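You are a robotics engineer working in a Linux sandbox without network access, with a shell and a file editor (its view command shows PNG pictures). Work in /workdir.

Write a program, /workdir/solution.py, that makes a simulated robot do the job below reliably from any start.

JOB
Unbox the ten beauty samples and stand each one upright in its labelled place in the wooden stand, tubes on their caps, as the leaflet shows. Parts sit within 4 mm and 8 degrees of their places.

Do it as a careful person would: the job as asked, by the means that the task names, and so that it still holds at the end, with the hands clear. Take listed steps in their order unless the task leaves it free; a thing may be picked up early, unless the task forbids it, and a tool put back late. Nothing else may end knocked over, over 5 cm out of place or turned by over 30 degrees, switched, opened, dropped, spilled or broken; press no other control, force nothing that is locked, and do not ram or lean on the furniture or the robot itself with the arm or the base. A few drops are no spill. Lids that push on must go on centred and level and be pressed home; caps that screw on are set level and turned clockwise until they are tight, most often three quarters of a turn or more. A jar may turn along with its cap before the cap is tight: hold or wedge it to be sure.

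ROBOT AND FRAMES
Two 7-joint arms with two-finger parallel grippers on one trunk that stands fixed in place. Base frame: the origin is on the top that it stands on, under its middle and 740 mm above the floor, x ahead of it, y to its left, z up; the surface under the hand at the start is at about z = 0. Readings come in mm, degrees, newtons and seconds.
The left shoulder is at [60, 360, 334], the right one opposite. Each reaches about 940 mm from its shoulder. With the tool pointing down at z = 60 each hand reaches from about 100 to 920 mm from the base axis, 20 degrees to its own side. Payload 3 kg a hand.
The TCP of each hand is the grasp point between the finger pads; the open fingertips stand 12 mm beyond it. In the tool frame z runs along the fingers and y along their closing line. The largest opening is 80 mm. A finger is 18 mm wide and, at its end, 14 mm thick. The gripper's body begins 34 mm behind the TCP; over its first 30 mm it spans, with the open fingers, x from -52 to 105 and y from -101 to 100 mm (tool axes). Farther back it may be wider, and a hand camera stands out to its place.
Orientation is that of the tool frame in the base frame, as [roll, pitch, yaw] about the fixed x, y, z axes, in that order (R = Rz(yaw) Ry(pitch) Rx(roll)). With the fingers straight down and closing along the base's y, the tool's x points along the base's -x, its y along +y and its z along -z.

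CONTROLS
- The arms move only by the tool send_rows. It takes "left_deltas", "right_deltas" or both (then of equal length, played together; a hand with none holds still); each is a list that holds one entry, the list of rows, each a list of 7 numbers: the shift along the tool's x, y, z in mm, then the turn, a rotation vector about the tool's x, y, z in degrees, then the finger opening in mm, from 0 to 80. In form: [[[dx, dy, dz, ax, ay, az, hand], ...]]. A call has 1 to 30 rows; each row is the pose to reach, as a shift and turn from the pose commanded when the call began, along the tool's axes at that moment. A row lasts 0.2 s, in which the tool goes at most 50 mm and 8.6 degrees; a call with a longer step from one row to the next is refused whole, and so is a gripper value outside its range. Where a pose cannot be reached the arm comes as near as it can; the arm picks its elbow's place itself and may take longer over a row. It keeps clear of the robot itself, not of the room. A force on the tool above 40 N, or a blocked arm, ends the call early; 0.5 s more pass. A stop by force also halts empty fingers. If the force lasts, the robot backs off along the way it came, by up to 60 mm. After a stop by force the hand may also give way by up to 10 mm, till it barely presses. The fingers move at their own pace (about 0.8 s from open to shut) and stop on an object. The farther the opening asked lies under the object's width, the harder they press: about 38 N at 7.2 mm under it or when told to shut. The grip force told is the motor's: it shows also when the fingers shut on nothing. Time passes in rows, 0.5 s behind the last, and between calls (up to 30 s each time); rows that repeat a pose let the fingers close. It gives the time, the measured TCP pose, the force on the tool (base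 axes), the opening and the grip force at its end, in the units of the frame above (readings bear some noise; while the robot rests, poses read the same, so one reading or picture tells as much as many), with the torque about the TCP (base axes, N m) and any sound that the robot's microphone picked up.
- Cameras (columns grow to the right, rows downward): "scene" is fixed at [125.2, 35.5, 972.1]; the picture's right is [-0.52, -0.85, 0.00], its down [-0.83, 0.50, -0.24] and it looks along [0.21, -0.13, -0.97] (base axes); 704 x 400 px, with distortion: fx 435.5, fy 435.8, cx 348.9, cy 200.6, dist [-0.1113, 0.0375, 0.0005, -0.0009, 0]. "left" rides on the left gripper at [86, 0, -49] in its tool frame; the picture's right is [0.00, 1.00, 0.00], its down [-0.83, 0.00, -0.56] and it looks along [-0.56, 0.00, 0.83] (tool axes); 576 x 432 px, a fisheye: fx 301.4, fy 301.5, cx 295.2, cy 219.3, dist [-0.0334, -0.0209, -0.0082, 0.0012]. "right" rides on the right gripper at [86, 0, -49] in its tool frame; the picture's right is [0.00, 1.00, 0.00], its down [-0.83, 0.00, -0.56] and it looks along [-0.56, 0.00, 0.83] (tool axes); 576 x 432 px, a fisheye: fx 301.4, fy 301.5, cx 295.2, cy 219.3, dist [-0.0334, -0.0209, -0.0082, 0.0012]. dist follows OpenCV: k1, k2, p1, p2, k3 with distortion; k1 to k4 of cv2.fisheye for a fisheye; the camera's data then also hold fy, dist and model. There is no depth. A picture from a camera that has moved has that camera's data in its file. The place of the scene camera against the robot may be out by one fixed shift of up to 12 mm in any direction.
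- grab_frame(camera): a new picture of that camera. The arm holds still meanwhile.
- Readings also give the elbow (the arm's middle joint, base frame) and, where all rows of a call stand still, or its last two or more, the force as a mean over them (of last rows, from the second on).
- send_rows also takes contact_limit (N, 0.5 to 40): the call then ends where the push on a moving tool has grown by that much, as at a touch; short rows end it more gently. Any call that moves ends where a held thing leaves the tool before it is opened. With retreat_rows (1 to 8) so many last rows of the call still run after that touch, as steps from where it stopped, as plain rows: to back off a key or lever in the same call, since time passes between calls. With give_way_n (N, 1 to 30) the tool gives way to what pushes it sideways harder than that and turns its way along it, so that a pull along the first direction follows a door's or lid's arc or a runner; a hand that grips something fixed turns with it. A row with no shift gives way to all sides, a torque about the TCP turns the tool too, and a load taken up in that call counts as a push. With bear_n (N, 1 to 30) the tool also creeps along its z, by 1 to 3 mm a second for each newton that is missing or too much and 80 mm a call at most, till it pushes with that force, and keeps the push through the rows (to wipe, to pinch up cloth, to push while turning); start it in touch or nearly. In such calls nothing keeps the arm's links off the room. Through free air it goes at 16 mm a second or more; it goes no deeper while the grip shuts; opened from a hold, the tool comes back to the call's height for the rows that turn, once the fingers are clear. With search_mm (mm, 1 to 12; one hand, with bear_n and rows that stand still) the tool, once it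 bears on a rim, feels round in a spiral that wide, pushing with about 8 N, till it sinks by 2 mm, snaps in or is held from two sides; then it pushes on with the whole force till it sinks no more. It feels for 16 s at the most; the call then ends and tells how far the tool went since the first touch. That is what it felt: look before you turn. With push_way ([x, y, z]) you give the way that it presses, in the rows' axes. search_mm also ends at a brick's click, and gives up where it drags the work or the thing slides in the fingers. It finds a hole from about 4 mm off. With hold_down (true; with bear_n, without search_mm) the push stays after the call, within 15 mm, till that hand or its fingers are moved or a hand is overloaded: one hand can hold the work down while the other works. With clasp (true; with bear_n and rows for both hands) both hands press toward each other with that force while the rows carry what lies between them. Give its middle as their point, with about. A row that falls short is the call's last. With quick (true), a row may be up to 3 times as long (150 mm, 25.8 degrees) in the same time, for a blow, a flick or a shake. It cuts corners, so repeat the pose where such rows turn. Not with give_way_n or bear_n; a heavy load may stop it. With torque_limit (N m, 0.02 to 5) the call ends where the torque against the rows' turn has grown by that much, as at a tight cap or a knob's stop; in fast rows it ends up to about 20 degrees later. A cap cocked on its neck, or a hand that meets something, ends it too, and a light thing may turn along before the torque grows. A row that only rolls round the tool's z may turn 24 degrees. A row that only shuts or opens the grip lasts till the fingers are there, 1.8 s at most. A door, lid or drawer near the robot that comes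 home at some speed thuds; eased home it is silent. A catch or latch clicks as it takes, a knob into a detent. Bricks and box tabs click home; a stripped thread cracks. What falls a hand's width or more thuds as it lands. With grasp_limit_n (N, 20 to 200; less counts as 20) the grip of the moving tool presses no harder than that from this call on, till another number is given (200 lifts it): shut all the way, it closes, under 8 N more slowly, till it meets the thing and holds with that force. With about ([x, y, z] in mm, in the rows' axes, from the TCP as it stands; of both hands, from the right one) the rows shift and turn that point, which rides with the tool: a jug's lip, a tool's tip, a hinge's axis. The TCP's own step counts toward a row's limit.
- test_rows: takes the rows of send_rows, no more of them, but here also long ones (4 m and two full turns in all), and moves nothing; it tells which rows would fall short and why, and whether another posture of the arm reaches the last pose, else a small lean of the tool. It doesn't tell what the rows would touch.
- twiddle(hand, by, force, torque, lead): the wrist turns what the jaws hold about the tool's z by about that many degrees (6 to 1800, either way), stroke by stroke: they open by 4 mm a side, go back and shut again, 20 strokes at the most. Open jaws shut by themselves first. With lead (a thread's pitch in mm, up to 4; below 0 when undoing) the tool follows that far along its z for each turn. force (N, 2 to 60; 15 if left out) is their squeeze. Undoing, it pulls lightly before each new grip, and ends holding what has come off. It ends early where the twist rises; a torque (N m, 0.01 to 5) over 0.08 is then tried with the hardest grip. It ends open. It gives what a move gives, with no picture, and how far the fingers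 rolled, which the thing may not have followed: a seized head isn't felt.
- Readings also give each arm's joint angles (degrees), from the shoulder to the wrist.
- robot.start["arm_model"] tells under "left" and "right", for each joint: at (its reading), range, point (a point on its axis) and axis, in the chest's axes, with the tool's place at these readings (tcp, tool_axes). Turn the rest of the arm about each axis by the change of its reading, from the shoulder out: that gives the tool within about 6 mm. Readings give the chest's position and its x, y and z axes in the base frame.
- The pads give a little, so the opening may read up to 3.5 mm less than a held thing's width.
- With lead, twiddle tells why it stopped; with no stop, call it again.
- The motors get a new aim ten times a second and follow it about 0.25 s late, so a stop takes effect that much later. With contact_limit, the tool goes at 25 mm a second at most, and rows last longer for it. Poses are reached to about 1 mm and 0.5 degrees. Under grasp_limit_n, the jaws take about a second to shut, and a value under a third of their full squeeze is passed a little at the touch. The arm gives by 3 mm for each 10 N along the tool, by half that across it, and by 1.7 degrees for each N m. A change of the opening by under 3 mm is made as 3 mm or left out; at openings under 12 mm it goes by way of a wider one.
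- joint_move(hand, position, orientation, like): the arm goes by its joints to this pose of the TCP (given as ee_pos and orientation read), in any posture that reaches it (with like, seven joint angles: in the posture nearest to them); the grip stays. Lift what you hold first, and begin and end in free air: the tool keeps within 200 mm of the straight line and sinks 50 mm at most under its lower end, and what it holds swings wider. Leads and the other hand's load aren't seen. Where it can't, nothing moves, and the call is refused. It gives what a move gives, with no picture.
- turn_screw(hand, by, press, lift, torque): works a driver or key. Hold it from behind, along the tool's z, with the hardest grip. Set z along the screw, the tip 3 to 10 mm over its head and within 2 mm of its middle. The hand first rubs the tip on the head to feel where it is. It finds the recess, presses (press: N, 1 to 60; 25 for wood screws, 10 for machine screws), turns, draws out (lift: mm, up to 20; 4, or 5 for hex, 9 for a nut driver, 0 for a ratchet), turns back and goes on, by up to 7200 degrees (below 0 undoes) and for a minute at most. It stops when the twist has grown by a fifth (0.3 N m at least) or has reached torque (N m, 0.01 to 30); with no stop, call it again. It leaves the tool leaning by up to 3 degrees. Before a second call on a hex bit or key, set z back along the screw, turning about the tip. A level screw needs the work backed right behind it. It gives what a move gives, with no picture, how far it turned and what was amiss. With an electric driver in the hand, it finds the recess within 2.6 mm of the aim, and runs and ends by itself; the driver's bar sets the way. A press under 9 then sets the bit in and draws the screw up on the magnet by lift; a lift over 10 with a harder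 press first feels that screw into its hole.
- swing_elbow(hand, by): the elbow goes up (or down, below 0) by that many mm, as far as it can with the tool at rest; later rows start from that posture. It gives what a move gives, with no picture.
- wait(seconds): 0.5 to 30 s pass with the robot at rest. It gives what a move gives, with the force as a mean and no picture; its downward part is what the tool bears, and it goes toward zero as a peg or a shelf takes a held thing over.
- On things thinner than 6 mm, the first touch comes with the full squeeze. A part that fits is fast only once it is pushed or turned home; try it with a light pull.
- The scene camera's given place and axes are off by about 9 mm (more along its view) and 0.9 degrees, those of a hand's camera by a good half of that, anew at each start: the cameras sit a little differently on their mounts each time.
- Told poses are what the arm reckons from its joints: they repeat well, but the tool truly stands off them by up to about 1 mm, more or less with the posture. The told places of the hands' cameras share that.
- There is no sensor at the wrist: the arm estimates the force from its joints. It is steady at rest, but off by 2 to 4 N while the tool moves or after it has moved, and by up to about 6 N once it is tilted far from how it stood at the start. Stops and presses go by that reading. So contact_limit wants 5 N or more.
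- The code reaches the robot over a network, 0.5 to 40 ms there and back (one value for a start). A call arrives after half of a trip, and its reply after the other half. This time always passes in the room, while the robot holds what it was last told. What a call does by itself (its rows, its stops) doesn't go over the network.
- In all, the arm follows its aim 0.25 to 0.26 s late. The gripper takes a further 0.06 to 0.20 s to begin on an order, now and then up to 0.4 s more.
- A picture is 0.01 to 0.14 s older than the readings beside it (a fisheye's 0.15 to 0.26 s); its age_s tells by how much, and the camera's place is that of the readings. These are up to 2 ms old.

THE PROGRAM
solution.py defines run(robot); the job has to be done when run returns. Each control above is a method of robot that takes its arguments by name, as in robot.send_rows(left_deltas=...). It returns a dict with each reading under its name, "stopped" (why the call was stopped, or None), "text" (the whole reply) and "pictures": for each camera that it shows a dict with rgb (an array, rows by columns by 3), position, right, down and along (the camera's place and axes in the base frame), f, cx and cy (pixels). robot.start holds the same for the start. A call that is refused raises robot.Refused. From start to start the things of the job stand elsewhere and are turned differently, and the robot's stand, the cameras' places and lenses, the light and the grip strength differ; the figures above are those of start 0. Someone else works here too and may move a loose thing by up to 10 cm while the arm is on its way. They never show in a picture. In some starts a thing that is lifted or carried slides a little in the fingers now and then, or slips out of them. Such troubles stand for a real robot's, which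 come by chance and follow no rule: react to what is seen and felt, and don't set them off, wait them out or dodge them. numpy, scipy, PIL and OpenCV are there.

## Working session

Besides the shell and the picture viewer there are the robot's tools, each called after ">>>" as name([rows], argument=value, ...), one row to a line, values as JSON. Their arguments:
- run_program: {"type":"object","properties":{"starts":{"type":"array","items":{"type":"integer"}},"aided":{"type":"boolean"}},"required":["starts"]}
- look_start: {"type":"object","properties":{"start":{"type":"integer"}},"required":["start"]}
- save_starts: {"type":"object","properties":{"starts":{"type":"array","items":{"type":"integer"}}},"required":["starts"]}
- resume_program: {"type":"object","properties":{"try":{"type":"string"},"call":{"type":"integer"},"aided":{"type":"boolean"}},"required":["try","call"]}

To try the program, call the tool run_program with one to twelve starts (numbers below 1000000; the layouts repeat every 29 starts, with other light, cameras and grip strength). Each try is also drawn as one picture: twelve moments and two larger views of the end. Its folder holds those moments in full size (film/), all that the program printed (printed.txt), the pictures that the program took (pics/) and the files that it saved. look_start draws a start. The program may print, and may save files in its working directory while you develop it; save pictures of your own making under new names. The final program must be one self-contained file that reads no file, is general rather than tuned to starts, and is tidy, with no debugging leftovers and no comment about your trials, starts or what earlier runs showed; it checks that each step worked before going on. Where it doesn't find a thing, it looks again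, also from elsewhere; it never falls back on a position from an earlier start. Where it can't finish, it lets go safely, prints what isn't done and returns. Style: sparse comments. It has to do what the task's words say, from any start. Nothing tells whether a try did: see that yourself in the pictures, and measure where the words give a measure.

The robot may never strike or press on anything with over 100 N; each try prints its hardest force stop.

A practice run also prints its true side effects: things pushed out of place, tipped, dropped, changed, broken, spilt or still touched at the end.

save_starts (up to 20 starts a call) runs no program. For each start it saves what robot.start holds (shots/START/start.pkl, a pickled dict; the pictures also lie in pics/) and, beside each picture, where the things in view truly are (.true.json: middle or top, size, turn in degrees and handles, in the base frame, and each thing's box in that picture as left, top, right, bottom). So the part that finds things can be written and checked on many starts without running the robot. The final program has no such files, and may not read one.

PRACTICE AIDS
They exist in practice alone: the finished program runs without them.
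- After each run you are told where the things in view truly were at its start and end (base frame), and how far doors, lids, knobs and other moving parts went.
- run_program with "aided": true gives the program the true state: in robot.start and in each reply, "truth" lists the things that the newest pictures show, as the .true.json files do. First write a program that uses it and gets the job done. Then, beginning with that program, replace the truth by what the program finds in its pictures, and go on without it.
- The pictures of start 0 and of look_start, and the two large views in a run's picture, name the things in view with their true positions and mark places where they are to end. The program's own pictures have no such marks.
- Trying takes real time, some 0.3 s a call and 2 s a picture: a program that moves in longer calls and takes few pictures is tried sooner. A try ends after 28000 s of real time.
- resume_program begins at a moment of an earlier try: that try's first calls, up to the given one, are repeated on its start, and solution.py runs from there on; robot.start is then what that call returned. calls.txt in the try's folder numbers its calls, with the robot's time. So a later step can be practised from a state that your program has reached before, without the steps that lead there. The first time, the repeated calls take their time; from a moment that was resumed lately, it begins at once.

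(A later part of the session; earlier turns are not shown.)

>>> run_program(starts=[247,248,250,252,254,257,258,260,261], aided=true)

```text
start 247: the program ran to its end; ended at 947 s after 529 calls; force stops 0; side effects: none; picture: runs/024_start247/film.png
truly, at the start (base frame, mm): large taming cream sachet middle [396.0, 110.0, 54.0], turned -90.0 degrees; small taming cream sachet middle [396.0, -70.0, 44.0], turned -90.0 degrees; dry shampoo can middle [394.0, 17.0, 57.0], turned -90.0 degrees; mint mask tube middle [245.0, 115.0, 33.0], turned -90.0 degrees; mini hand cream tube middle [244.0, -63.0, 32.0], turned -90.0 degrees; square polish bottle middle [334.0, -75.0, 38.0], turned -90.0 degrees; scent vial middle [336.0, 125.0, 36.0], turned -90.0 degrees; square lipstick middle [302.0, -137.0, 35.0], turned 75.0 degrees; lip balm pot middle [334.0, 60.0, 23.0], turned -90.0 degrees; serum carton middle [243.0, 25.0, 34.0], turned -90.0 degrees; sample stand leaflet middle [570.0, -261.0, 133.0], turned -87.0 degrees; sample stand middle [306.0, -320.0, 23.0], turned -90.0 degrees
truly, at the end (base frame, mm): large taming cream sachet middle [350.0, -223.0, 76.0], turned -90.0 degrees; small taming cream sachet middle [351.0, -309.0, 66.0], turned -90.0 degrees; dry shampoo can middle [352.0, -377.0, 79.0], turned -96.0 degrees; mint mask tube middle [352.0, -438.0, 74.0], turned -90.0 degrees; mini hand cream tube middle [276.0, -197.0, 51.0], turned -89.0 degrees; square polish bottle middle [276.0, -249.0, 42.0], turned 0.0 degrees; scent vial middle [275.0, -296.0, 40.0], turned -88.0 degrees; square lipstick middle [276.0, -337.0, 43.0], turned 90.0 degrees; lip balm pot middle [276.0, -387.0, 27.0], turned -86.0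 degrees; serum carton middle [276.0, -442.0, 46.0], turned -90.0 degrees
[110] the small sachet has slid in the fingers
[144] INJ drop at lift shampoo can 122
[145] 145 _rise2<take<_bring2  {'heard': 'thud'}
[147] the shampoo can left the fingers
[204] INJ drop at lift mask tube 87
[205] 205 _rise2<take<_bring2  {'heard': 'thud'}
[207] the mask tube left the fingers
[240] the mask tube has slid in the fingers
[317] INJ drop at lift nail polish 138
[318] 318 _rise2<take<_bring2  {'heard': 'thud'}
[320] the nail polish left the fingers
[402] INJ drop at lift lipstick 94
[403] 403 _rise2<take<_bring2  {'heard': 'thud'}
[405] the lipstick left the fingers
[529] All ten samples stand in their places.
[529] real 1162 cpu 243 pics 109 t 947.3 refused 0 MB 355

start 248: the program ran to its end; ended at 1051 s after 586 calls; force stops 0; side effects: none; picture: runs/024_start248/film.png
truly, at the start (base frame, mm): large taming cream sachet middle [446.0, 210.0, 54.0], turned -90.0 degrees; small taming cream sachet middle [446.0, 30.0, 44.0], turned -90.0 degrees; dry shampoo can middle [444.0, 117.0, 57.0], turned -90.0 degrees; mint mask tube middle [295.0, 215.0, 33.0], turned -90.0 degrees; mini hand cream tube middle [294.0, 37.0, 32.0], turned -90.0 degrees; square polish bottle middle [308.0, -40.0, 34.0], turned -40.0 degrees; scent vial middle [386.0, 225.0, 36.0], turned -90.0 degrees; square lipstick middle [384.0, 90.0, 39.0], turned -90.0 degrees; lip balm pot middle [384.0, 160.0, 23.0], turned -90.0 degrees; serum carton middle [293.0, 125.0, 34.0], turned -90.0 degrees; sample stand leaflet middle [608.0, -2.0, 133.0], turned -88.0 degrees; sample stand middle [356.0, -220.0, 23.0], turned -90.0 degrees; open july box middle [356.0, 125.0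, 17.0], turned -90.0 degrees
truly, at the end (base frame, mm): large taming cream sachet middle [401.0, -121.0, 76.0], turned -90.0 degrees; small taming cream sachet middle [401.0, -207.0, 66.0], turned -90.0 degrees; dry shampoo can middle [402.0, -279.0, 79.0], turned -89.0 degrees; mint mask tube middle [402.0, -338.0, 74.0], turned -90.0 degrees; mini hand cream tube middle [325.0, -97.0, 51.0], turned -88.0 degrees; square polish bottle middle [326.0, -149.0, 42.0], turned 1.0 degrees; scent vial middle [325.0, -196.0, 40.0], turned -81.0 degrees; square lipstick middle [326.0, -238.0, 43.0], turned -90.0 degrees; lip balm pot middle [326.0, -288.0, 27.0], turned -92.0 degrees; serum carton middle [326.0, -342.0, 46.0], turned -90.0 degrees
[83] the large sachet has slid in the fingers
[186] INJ drop at lift mask tube 86
[189] the mask tube left the fingers
[209] 209 rise<_rise2<take<_bring2 row 8 (right hand): the held thing left the tool; the comma {'heard': 'thud'}
[209] the mask tube left the fingers
[237] 237 drag<_bring2 row 8 (right hand): CONTACT; the commanded pose now lies on 
[280] the mask tube has slid in the fingers
[380] INJ drop at lift scent vial 106
[381] 381 _rise2<take<_bring2  {'heard': 'thud'}
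[383] the scent vial left the fingers
[447] INJ drop at lift lip balm 127
[450] the lip balm left the fingers
[495] INJ drop at lift serum carton 133
[496] 496 _rise2<take<_bring2  {'heard': 'thud'}
[511] the serum carton has slid in the fingers
[586] All ten samples stand in their places.
[586] real 1267 cpu 275 pics 125 t 1051.0 refused 0 MB 461

start 250: the program ran to its end; ended at 878 s after 507 calls; force stops 0; side effects: none; picture: runs/024_start250/film.png
truly, at the start (base frame, mm): large taming cream sachet middle [446.0, 310.0, 54.0], turned -90.0 degrees; small taming cream sachet middle [446.0, 130.0, 44.0], turned -90.0 degrees; dry shampoo can middle [444.0, 217.0, 57.0], turned -90.0 degrees; mint mask tube middle [295.0, 315.0, 33.0], turned -90.0 degrees; mini hand cream tube middle [294.0, 137.0, 32.0], turned -90.0 degrees; square polish bottle middle [384.0, 125.0, 38.0], turned -90.0 degrees; scent vial middle [386.0, 325.0, 36.0], turned -90.0 degrees; square lipstick middle [384.0, 190.0, 39.0], turned -90.0 degrees; lip balm pot middle [384.0, 260.0, 23.0], turned -90.0 degrees; serum carton middle [293.0, 225.0, 34.0], turned -90.0 degrees; sample stand leaflet middle [619.0, 42.0, 133.0], turned -92.0 degrees; sample stand middle [356.0, -120.0, 23.0], turned -90.0 degrees; open july box middle [356.0, 225.0, 17.0], turned -90.0 degrees
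truly, at the end (base frame, mm): large taming cream sachet middle [400.0, -21.0, 76.0], turned -90.0 degrees; small taming cream sachet middle [401.0, -108.0, 66.0], turned -90.0 degrees; dry shampoo can middle [403.0, -178.0, 79.0], turned -97.0 degrees; mint mask tube middle [403.0, -238.0, 74.0], turned -89.0 degrees; mini hand cream tube middle [326.0, 3.0, 51.0], turned -89.0 degrees; square polish bottle middle [326.0, -49.0, 42.0], turned -92.0 degrees; scent vial middle [326.0, -96.0, 40.0], turned -93.0 degrees; square lipstick middle [326.0, -139.0, 43.0], turned -90.0 degrees; lip balm pot middle [326.0, -187.0, 27.0], turned -32.0 degrees; serum carton middle [326.0, -243.0, 46.0], turned -90.0 degrees
[106] the small sachet has slid in the fingers
[168] INJ drop at lift mask tube 110
[169] 169 _rise2<take<_bring2  {'heard': 'thud'}
[171] the mask tube left the fingers
[236] INJ drop at lift hand cream 120
[237] 237 _rise2<take<_bring2  {'heard': 'thud'}
[239] the hand cream left the fingers
[294] INJ drop at lift nail polish 86
[297] the nail polish left the fingers
[407] INJ drop at lift lip balm 111
[410] the lip balm left the fingers
[507] All ten samples stand in their places.
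[507] real 1060 cpu 210 pics 104 t 878.4 refused 0 MB 462

start 252: the program ran to its end; ended at 1179 s after 634 calls; force stops 2, the hardest at 40 N; side effects: none; picture: runs/024_start252/film.png
truly, at the start (base frame, mm): large taming cream sachet middle [461.0, 239.0, 54.0], turned -102.0 degrees; small taming cream sachet middle [424.0, 63.0, 44.0], turned -102.0 degrees; dry shampoo can middle [440.0, 148.0, 57.0], turned -102.0 degrees; mint mask tube middle [315.0, 275.0, 33.0], turned -102.0 degrees; mini hand cream tube middle [277.0, 101.0, 32.0], turned -102.0 degrees; square polish bottle middle [326.0, 13.0, 34.0], turned -113.0 degrees; scent vial middle [390.0, 326.0, 32.0], turned -142.0 degrees; square lipstick middle [376.0, 134.0, 39.0], turned -102.0 degrees; lip balm pot middle [390.0, 203.0, 23.0], turned -102.0 degrees; serum carton middle [295.0, 187.0, 34.0], turned -102.0 degrees; sample stand leaflet middle [630.0, 26.0, 133.0], turned -90.0 degrees; open july box middle [356.0, 174.0, 17.0], turned -102.0 degrees; sample stand middle [356.0, -170.0, 23.0], turned -90.0 degrees
truly, at the end (base frame, mm): large taming cream sachet middle [403.0, -72.0, 76.0], turned -90.0 degrees; small taming cream sachet middle [401.0, -158.0, 66.0], turned -90.0 degrees; dry shampoo can middle [402.0, -229.0, 79.0], turned -66.0 degrees; mint mask tube middle [402.0, -288.0, 74.0], turned -90.0 degrees; mini hand cream tube middle [326.0, -47.0, 51.0], turned -89.0 degrees; square polish bottle middle [326.0, -99.0, 42.0], turned -90.0 degrees; scent vial middle [326.0, -146.0, 40.0], turned -146.0 degrees; square lipstick middle [326.0, -188.0, 43.0], turned -90.0 degrees; lip balm pot middle [326.0, -237.0, 27.0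], turned -92.0 degrees; serum carton middle [325.0, -293.0, 46.0], turned -90.0 degrees
[150] INJ drop at lift shampoo can 91
[153] the shampoo can left the fingers
[320] INJ drop at lift scent vial 86
[321] 321 _rise2<take<_bring2  {'heard': 'thud'}
[323] the scent vial left the fingers
[346] 346 drag<_bring2 row 10 (left hand): CONTACT; the commanded pose now lies on 
[347] 347 drag<_bring2 row 3 (left hand): the force on the tool passed its limit a 
[359] 359 drag<_bring2 row 10 (left hand): CONTACT; the commanded pose now lies on 
[360] 360 drag<_bring2 row 5 (left hand): the force on the tool passed its limit a 
[444] INJ drop at lift lipstick 93
[447] the lipstick left the fingers
[483] the stand seems to have been moved
[564] INJ drop at lift serum carton 83
[567] the serum carton left the fingers
[634] All ten samples stand in their places.
[634] real 1428 cpu 328 pics 138 t 1178.6 refused 0 MB 426

start 254: the program ran to its end; ended at 994 s after 571 calls; force stops 0; side effects: none; picture: runs/024_start254/film.png
truly, at the start (base frame, mm): large taming cream sachet middle [396.0, 160.0, 54.0], turned -90.0 degrees; small taming cream sachet middle [396.0, -20.0, 44.0], turned -90.0 degrees; dry shampoo can middle [394.0, 67.0, 57.0], turned -90.0 degrees; mint mask tube middle [245.0, 165.0, 33.0], turned -90.0 degrees; mini hand cream tube middle [244.0, -13.0, 32.0], turned -90.0 degrees; square polish bottle middle [334.0, -25.0, 38.0], turned -90.0 degrees; scent vial middle [336.0, 175.0, 36.0], turned -90.0 degrees; square lipstick middle [334.0, 40.0, 39.0], turned -90.0 degrees; lip balm pot middle [334.0, 110.0, 23.0], turned -90.0 degrees; serum carton middle [243.0, 75.0, 34.0], turned -90.0 degrees; sample stand leaflet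 middle [577.0, -72.0, 133.0], turned -90.0 degrees; sample stand middle [306.0, -270.0, 23.0], turned -90.0 degrees; open july box middle [306.0, 75.0, 17.0], turned -90.0 degrees
truly, at the end (base frame, mm): large taming cream sachet middle [351.0, -173.0, 76.0], turned -90.0 degrees; small taming cream sachet middle [351.0, -258.0, 66.0], turned -90.0 degrees; dry shampoo can middle [352.0, -328.0, 79.0], turned -91.0 degrees; mint mask tube middle [352.0, -388.0, 74.0], turned -90.0 degrees; mini hand cream tube middle [276.0, -147.0, 51.0], turned -89.0 degrees; square polish bottle middle [277.0, -199.0, 42.0], turned -90.0 degrees; scent vial middle [276.0, -246.0, 40.0], turned -95.0 degrees; square lipstick middle [276.0, -288.0, 43.0], turned -89.0 degrees; lip balm pot middle [276.0, -337.0, 27.0], turned -95.0 degrees; serum carton middle [276.0, -393.0, 46.0], turned -90.0 degrees
[315] INJ drop at lift nail polish 109
[318] the nail polish left the fingers
[375] 375 _rise2<take<_bring2 row 6 (left hand): the held thing left the tool; the comman 
[375] INJ drop at lift scent vial 85
[378] the scent vial left the fingers
[458] INJ drop at lift lip balm 86
[461] the lip balm left the fingers
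[508] INJ drop at lift serum carton 96
[509] 509 _rise2<take<_bring2  {'heard': 'thud'}
[511] the serum carton left the fingers
[571] All ten samples stand in their places.
[571] real 1131 cpu 218 pics 120 t 994.2 refused 0 MB 460

start 257: the program ran to its end; ended at 1130 s after 619 calls; force stops 0; side effects: none; picture: runs/024_start257/film.png
truly, at the start (base frame, mm): large taming cream sachet middle [396.0, 110.0, 54.0], turned -90.0 degrees; small taming cream sachet middle [396.0, -70.0, 44.0], turned -90.0 degrees; dry shampoo can middle [394.0, 17.0, 57.0], turned -90.0 degrees; mint mask tube middle [245.0, 115.0, 33.0], turned -90.0 degrees; mini hand cream tube middle [244.0, -63.0, 32.0], turned -90.0 degrees; square polish bottle middle [334.0, -75.0, 38.0], turned -90.0 degrees; scent vial middle [336.0, 125.0, 36.0], turned -90.0 degrees; square lipstick middle [321.0, -139.0, 35.0], turned -148.0 degrees; lip balm pot middle [334.0, 60.0, 23.0], turned -90.0 degrees; serum carton middle [243.0, 25.0, 34.0], turned -90.0 degrees; sample stand leaflet middle [574.0, -113.0, 133.0], turned -88.0 degrees; sample stand middle [306.0, -320.0, 23.0], turned -90.0 degrees; open july box middle [306.0, 25.0, 17.0], turned -90.0 degrees
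truly, at the end (base frame, mm): large taming cream sachet middle [350.0, -222.0, 76.0], turned -90.0 degrees; small taming cream sachet middle [350.0, -308.0, 66.0], turned -90.0 degrees; dry shampoo can middle [352.0, -377.0, 79.0], turned -92.0 degrees; mint mask tube middle [352.0, -437.0, 74.0], turned -90.0 degrees; mini hand cream tube middle [276.0, -197.0, 51.0], turned -89.0 degrees; square polish bottle middle [276.0, -249.0, 42.0], turned -89.0 degrees; scent vial middle [276.0, -296.0, 40.0], turned -89.0 degrees; square lipstick middle [276.0, -339.0, 43.0], turned 0.0 degrees; lip balm pot middle [277.0, -387.0, 27.0], turned -90.0 degrees; serum carton middle [277.0, -441.0, 46.0], turned -90.0 degrees
[163] INJ drop at lift mask tube 105
[166] the mask tube left the fingers
[264] INJ drop at lift nail polish 118
[265] 265 _rise2<take<_bring2  {'heard': 'thud'}
[267] the nail polish left the fingers
[358] INJ drop at lift lipstick 99
[359] 359 _rise2<take<_bring2  {'heard': 'thud'}
[361] the lipstick left the fingers
[408] the lipstick has been moved
[513] INJ drop at lift serum carton 119
[514] 514 _rise2<take<_bring2  {'heard': 'thud'}
[516] the serum carton left the fingers
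[576] the serum carton has slid in the fingers
[614] All ten samples stand in their places.
[614] real 1354 cpu 269 pics 123 t 1129.8 refused 5 MB 360

start 258: the program ran to its end; ended at 1872 s after 891 calls; force stops 0; side effects: none; picture: runs/024_start258/film.png
truly, at the start (base frame, mm): large taming cream sachet middle [396.0, 310.0, 54.0], turned -90.0 degrees; small taming cream sachet middle [396.0, 130.0, 44.0], turned -90.0 degrees; dry shampoo can middle [394.0, 217.0, 57.0], turned -90.0 degrees; mint mask tube middle [245.0, 315.0, 33.0], turned -90.0 degrees; mini hand cream tube middle [244.0, 137.0, 32.0], turned -90.0 degrees; square polish bottle middle [334.0, 125.0, 38.0], turned -90.0 degrees; scent vial middle [336.0, 325.0, 36.0], turned -90.0 degrees; square lipstick middle [334.0, 190.0, 39.0], turned -90.0 degrees; lip balm pot middle [334.0, 260.0, 23.0], turned -90.0 degrees; serum carton middle [243.0, 225.0, 34.0], turned -90.0 degrees; sample stand leaflet middle [557.0, 60.0, 133.0], turned -92.0 degrees; open july box middle [306.0, 225.0, 17.0], turned -90.0 degrees; sample stand middle [306.0, -120.0, 23.0], turned -90.0 degrees
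truly, at the end (base frame, mm): large taming cream sachet middle [350.0, -22.0, 76.0], turned -90.0 degrees; small taming cream sachet middle [351.0, -107.0, 66.0], turned -90.0 degrees; dry shampoo can middle [352.0, -179.0, 79.0], turned -93.0 degrees; mint mask tube middle [352.0, -238.0, 74.0], turned -86.0 degrees; mini hand cream tube middle [276.0, 3.0, 51.0], turned -89.0 degrees; square polish bottle middle [420.0, 3.0, 14.0], turned -180.0 degrees; scent vial middle [276.0, -96.0, 40.0], turned -89.0 degrees; square lipstick middle [276.0, -139.0, 43.0], turned -90.0 degrees; lip balm pot middle [276.0, -187.0, 27.0], turned 137.0 degrees; serum carton middle [276.0, -243.0, 46.0], turned -90.0 degrees
[249] INJ drop at lift nail polish 101
[252] the nail polish left the fingers
[284] the nail polish has slid in the fingers
[296] the fingers missed the nail polish
[307] the fingers missed the nail polish
[318] the fingers missed the nail polish
[329] the fingers missed the nail polish
[341] the fingers missed the nail polish
[352] the fingers missed the nail polish
[364] the fingers missed the nail polish
[376] the fingers missed the nail polish
[387] the fingers missed the nail polish
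[398] the fingers missed the nail polish
[410] the fingers missed the nail polish
[422] the fingers missed the nail polish
[434] the fingers missed the nail polish
[446] the fingers missed the nail polish
[457] the fingers missed the nail polish
[471] the fingers missed the nail polish
[483] the fingers missed the nail polish
[489] the nail polish has slid in the fingers
[500] the fingers missed the nail polish
[512] the fingers missed the nail polish
[513] no place to set the nail polish down
[513] no place to set the nail polish down
[513] no place to set the nail polish down
[514] 514 let_go<_bring2 row 17 (right hand): CONTACT; the commanded pose now lies o 
[515] 515 set_fingers<release<let_go<_bring2  {'heard': 'thud'}
[579] INJ drop at lift lipstick 131
[580] 580 _rise2<take<_bring2  {'heard': 'thud'}
[582] the lipstick left the fingers
[641] INJ drop at lift lip balm 99
[644] the lip balm left the fingers
[701] INJ drop at lift serum carton 106
[702] 702 _rise2<take<_bring2  {'heard': 'thud'}
[704] the serum carton left the fingers
[767] no way to get at the nail polish
[776] no way to get at the nail polish
[790] no way to get at the nail polish
[802] no way to get at the nail polish
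[828] no way to get at the nail polish
[837] no way to get at the nail polish
[850] no way to get at the nail polish
[862] no way to get at the nail polish
[889] Not in their places: nail polish.
[889] real 2089 cpu 660 pics 168 t 1872.3 refused 2 MB 490

start 260: the program ran to its end; ended at 1004 s after 585 calls; force stops 0; side effects: none; picture: runs/024_start260/film.png
truly, at the start (base frame, mm): large taming cream sachet middle [396.0, 310.0, 54.0], turned -90.0 degrees; small taming cream sachet middle [396.0, 130.0, 44.0], turned -90.0 degrees; dry shampoo can middle [394.0, 217.0, 57.0], turned -90.0 degrees; mint mask tube middle [245.0, 315.0, 33.0], turned -90.0 degrees; mini hand cream tube middle [244.0, 137.0, 32.0], turned -90.0 degrees; square polish bottle middle [277.0, 59.0, 34.0], turned -85.0 degrees; scent vial middle [336.0, 325.0, 36.0], turned -90.0 degrees; square lipstick middle [354.0, 64.0, 35.0], turned 42.0 degrees; lip balm pot middle [334.0, 260.0, 23.0], turned -90.0 degrees; serum carton middle [244.0, 225.0, 34.0], turned -90.0 degrees; sample stand leaflet middle [573.0, 95.0, 133.0], turned -92.0 degrees; open july box middle [306.0, 225.0, 17.0], turned -90.0 degrees
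truly, at the end (base frame, mm): large taming cream sachet middle [351.0, -21.0, 76.0], turned -90.0 degrees; small taming cream sachet middle [351.0, -108.0, 66.0], turned -90.0 degrees; dry shampoo can middle [353.0, -178.0, 79.0], turned -92.0 degrees; mint mask tube middle [352.0, -238.0, 74.0], turned -90.0 degrees; mini hand cream tube middle [276.0, 4.0, 51.0], turned -90.0 degrees; square polish bottle middle [276.0, -49.0, 42.0], turned -91.0 degrees; scent vial middle [277.0, -96.0, 40.0], turned -88.0 degrees; square lipstick middle [276.0, -138.0, 43.0], turned 91.0 degrees; lip balm pot middle [277.0, -187.0, 27.0], turned -90.0 degrees; serum carton middle [276.0, -242.0, 46.0], turned -90.0 degrees
[157] INJ drop at lift shampoo can 137
[158] 158 _rise2<take<_bring2  {'heard': 'thud'}
[160] the shampoo can left the fingers
[221] INJ drop at lift mask tube 84
[222] 222 _rise2<take<_bring2  {'heard': 'thud'}
[224] the mask tube left the fingers
[275] 275 swing<travel<_travel<arrange<look<around<examine<find<_bring2  {'heard': 'thud, thud'}
[379] INJ drop at lift nail polish 94
[380] 380 _rise2<take<_bring2  {'heard': 'thud'}
[382] the nail polish left the fingers
[512] INJ drop at lift serum carton 108
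[513] 513 _rise2<take<_bring2  {'heard': 'thud'}
[515] the serum carton left the fingers
[579] All ten samples stand in their places.
[579] real 1190 cpu 240 pics 116 t 1004.0 refused 6 MB 350

start 261: the program ran to its end; ended at 1274 s after 701 calls; force stops 0; side effects: none; picture: runs/024_start261/film.png
truly, at the start (base frame, mm): large taming cream sachet middle [446.0, 160.0, 54.0], turned -90.0 degrees; small taming cream sachet middle [446.0, -20.0, 44.0], turned -90.0 degrees; dry shampoo can middle [444.0, 67.0, 57.0], turned -90.0 degrees; mint mask tube middle [295.0, 165.0, 33.0], turned -90.0 degrees; mini hand cream tube middle [294.0, -13.0, 32.0], turned -90.0 degrees; square polish bottle middle [384.0, -25.0, 38.0], turned -90.0 degrees; scent vial middle [386.0, 175.0, 36.0], turned -90.0 degrees; square lipstick middle [335.0, -90.0, 35.0], turned -166.0 degrees; lip balm pot middle [384.0, 110.0, 23.0], turned -90.0 degrees; serum carton middle [293.0, 75.0, 34.0], turned -90.0 degrees; sample stand leaflet middle [610.0, -89.0, 133.0], turned -89.0 degrees; open july box middle [356.0, 75.0, 17.0], turned -90.0 degrees; sample stand middle [356.0, -270.0, 23.0], turned -90.0 degrees
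truly, at the end (base frame, mm): large taming cream sachet middle [400.0, -172.0, 76.0], turned -90.0 degrees; small taming cream sachet middle [401.0, -257.0, 66.0], turned -90.0 degrees; dry shampoo can middle [402.0, -327.0, 79.0], turned -91.0 degrees; mint mask tube middle [402.0, -388.0, 74.0], turned -90.0 degrees; mini hand cream tube middle [326.0, -147.0, 51.0], turned -90.0 degrees; square polish bottle middle [326.0, -199.0, 42.0], turned -89.0 degrees; scent vial middle [326.0, -246.0, 40.0], turned -88.0 degrees; square lipstick middle [326.0, -288.0, 43.0], turned -88.0 degrees; lip balm pot middle [327.0, -337.0, 27.0], turned -103.0 degrees; serum carton middle [326.0, -392.0, 46.0], turned -90.0 degrees
[168] INJ drop at lift mask tube 97
[169] 169 _rise2<take<_bring2  {'heard': 'thud'}
[171] the mask tube left the fingers
[280] INJ drop at lift nail polish 95
[281] 281 _rise2<take<_bring2  {'heard': 'thud'}
[283] the nail polish left the fingers
[300] 300 close_on<take<_bring2 row 9 (right hand): CONTACT; the commanded pose now lies on 
[300] the fingers met something above the nail polish
[426] INJ drop at lift lip balm 96
[429] the lip balm left the fingers
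[514] INJ drop at lift serum carton 139
[515] 515 _rise2<take<_bring2  {'heard': 'thud'}
[530] the serum carton has slid in the fingers
[537] the serum carton has slid in the fingers
[544] the serum carton has slid in the fingers
[551] the serum carton has slid in the fingers
[558] the serum carton has slid in the fingers
[565] the serum carton has slid in the fingers
[574] 574 close_on<hand_over<_bring2 row 8 (left hand): CONTACT (hand on the other arm); the com 
[575] the fingers met something above the serum carton
[585] 585 close_on<hand_over<_bring2 row 7 (left hand): CONTACT; the commanded pose now lies on  
[586] the fingers met something above the serum carton
[594] the serum carton has slid in the fingers
[594] no place to set the serum carton down
[594] no place to set the serum carton down
[594] no place to set the serum carton down
[594] no place to set the serum carton down
[594] no place to set the serum carton down
[594] no place to set the serum carton down
[594] no place to set the serum carton down
[594] no place to set the serum carton down
[594] no place to set the serum carton down
[594] no place to set the serum carton down
[594] no place to set the serum carton down
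[594] no place to set the serum carton down
[594] no place to set the serum carton down
[594] no place to set the serum carton down
[594] no place to set the serum carton down
[594] no place to set the serum carton down
[594] no place to set the serum carton down
[595] 595 let_go<_bring2 row 23 (right hand): CONTACT; the commanded pose now lies o 
[634] the fingers missed the serum carton
[700] All ten samples stand in their places.
[700] real 1772 cpu 596 pics 154 t 1273.9 refused 1 MB 546
```

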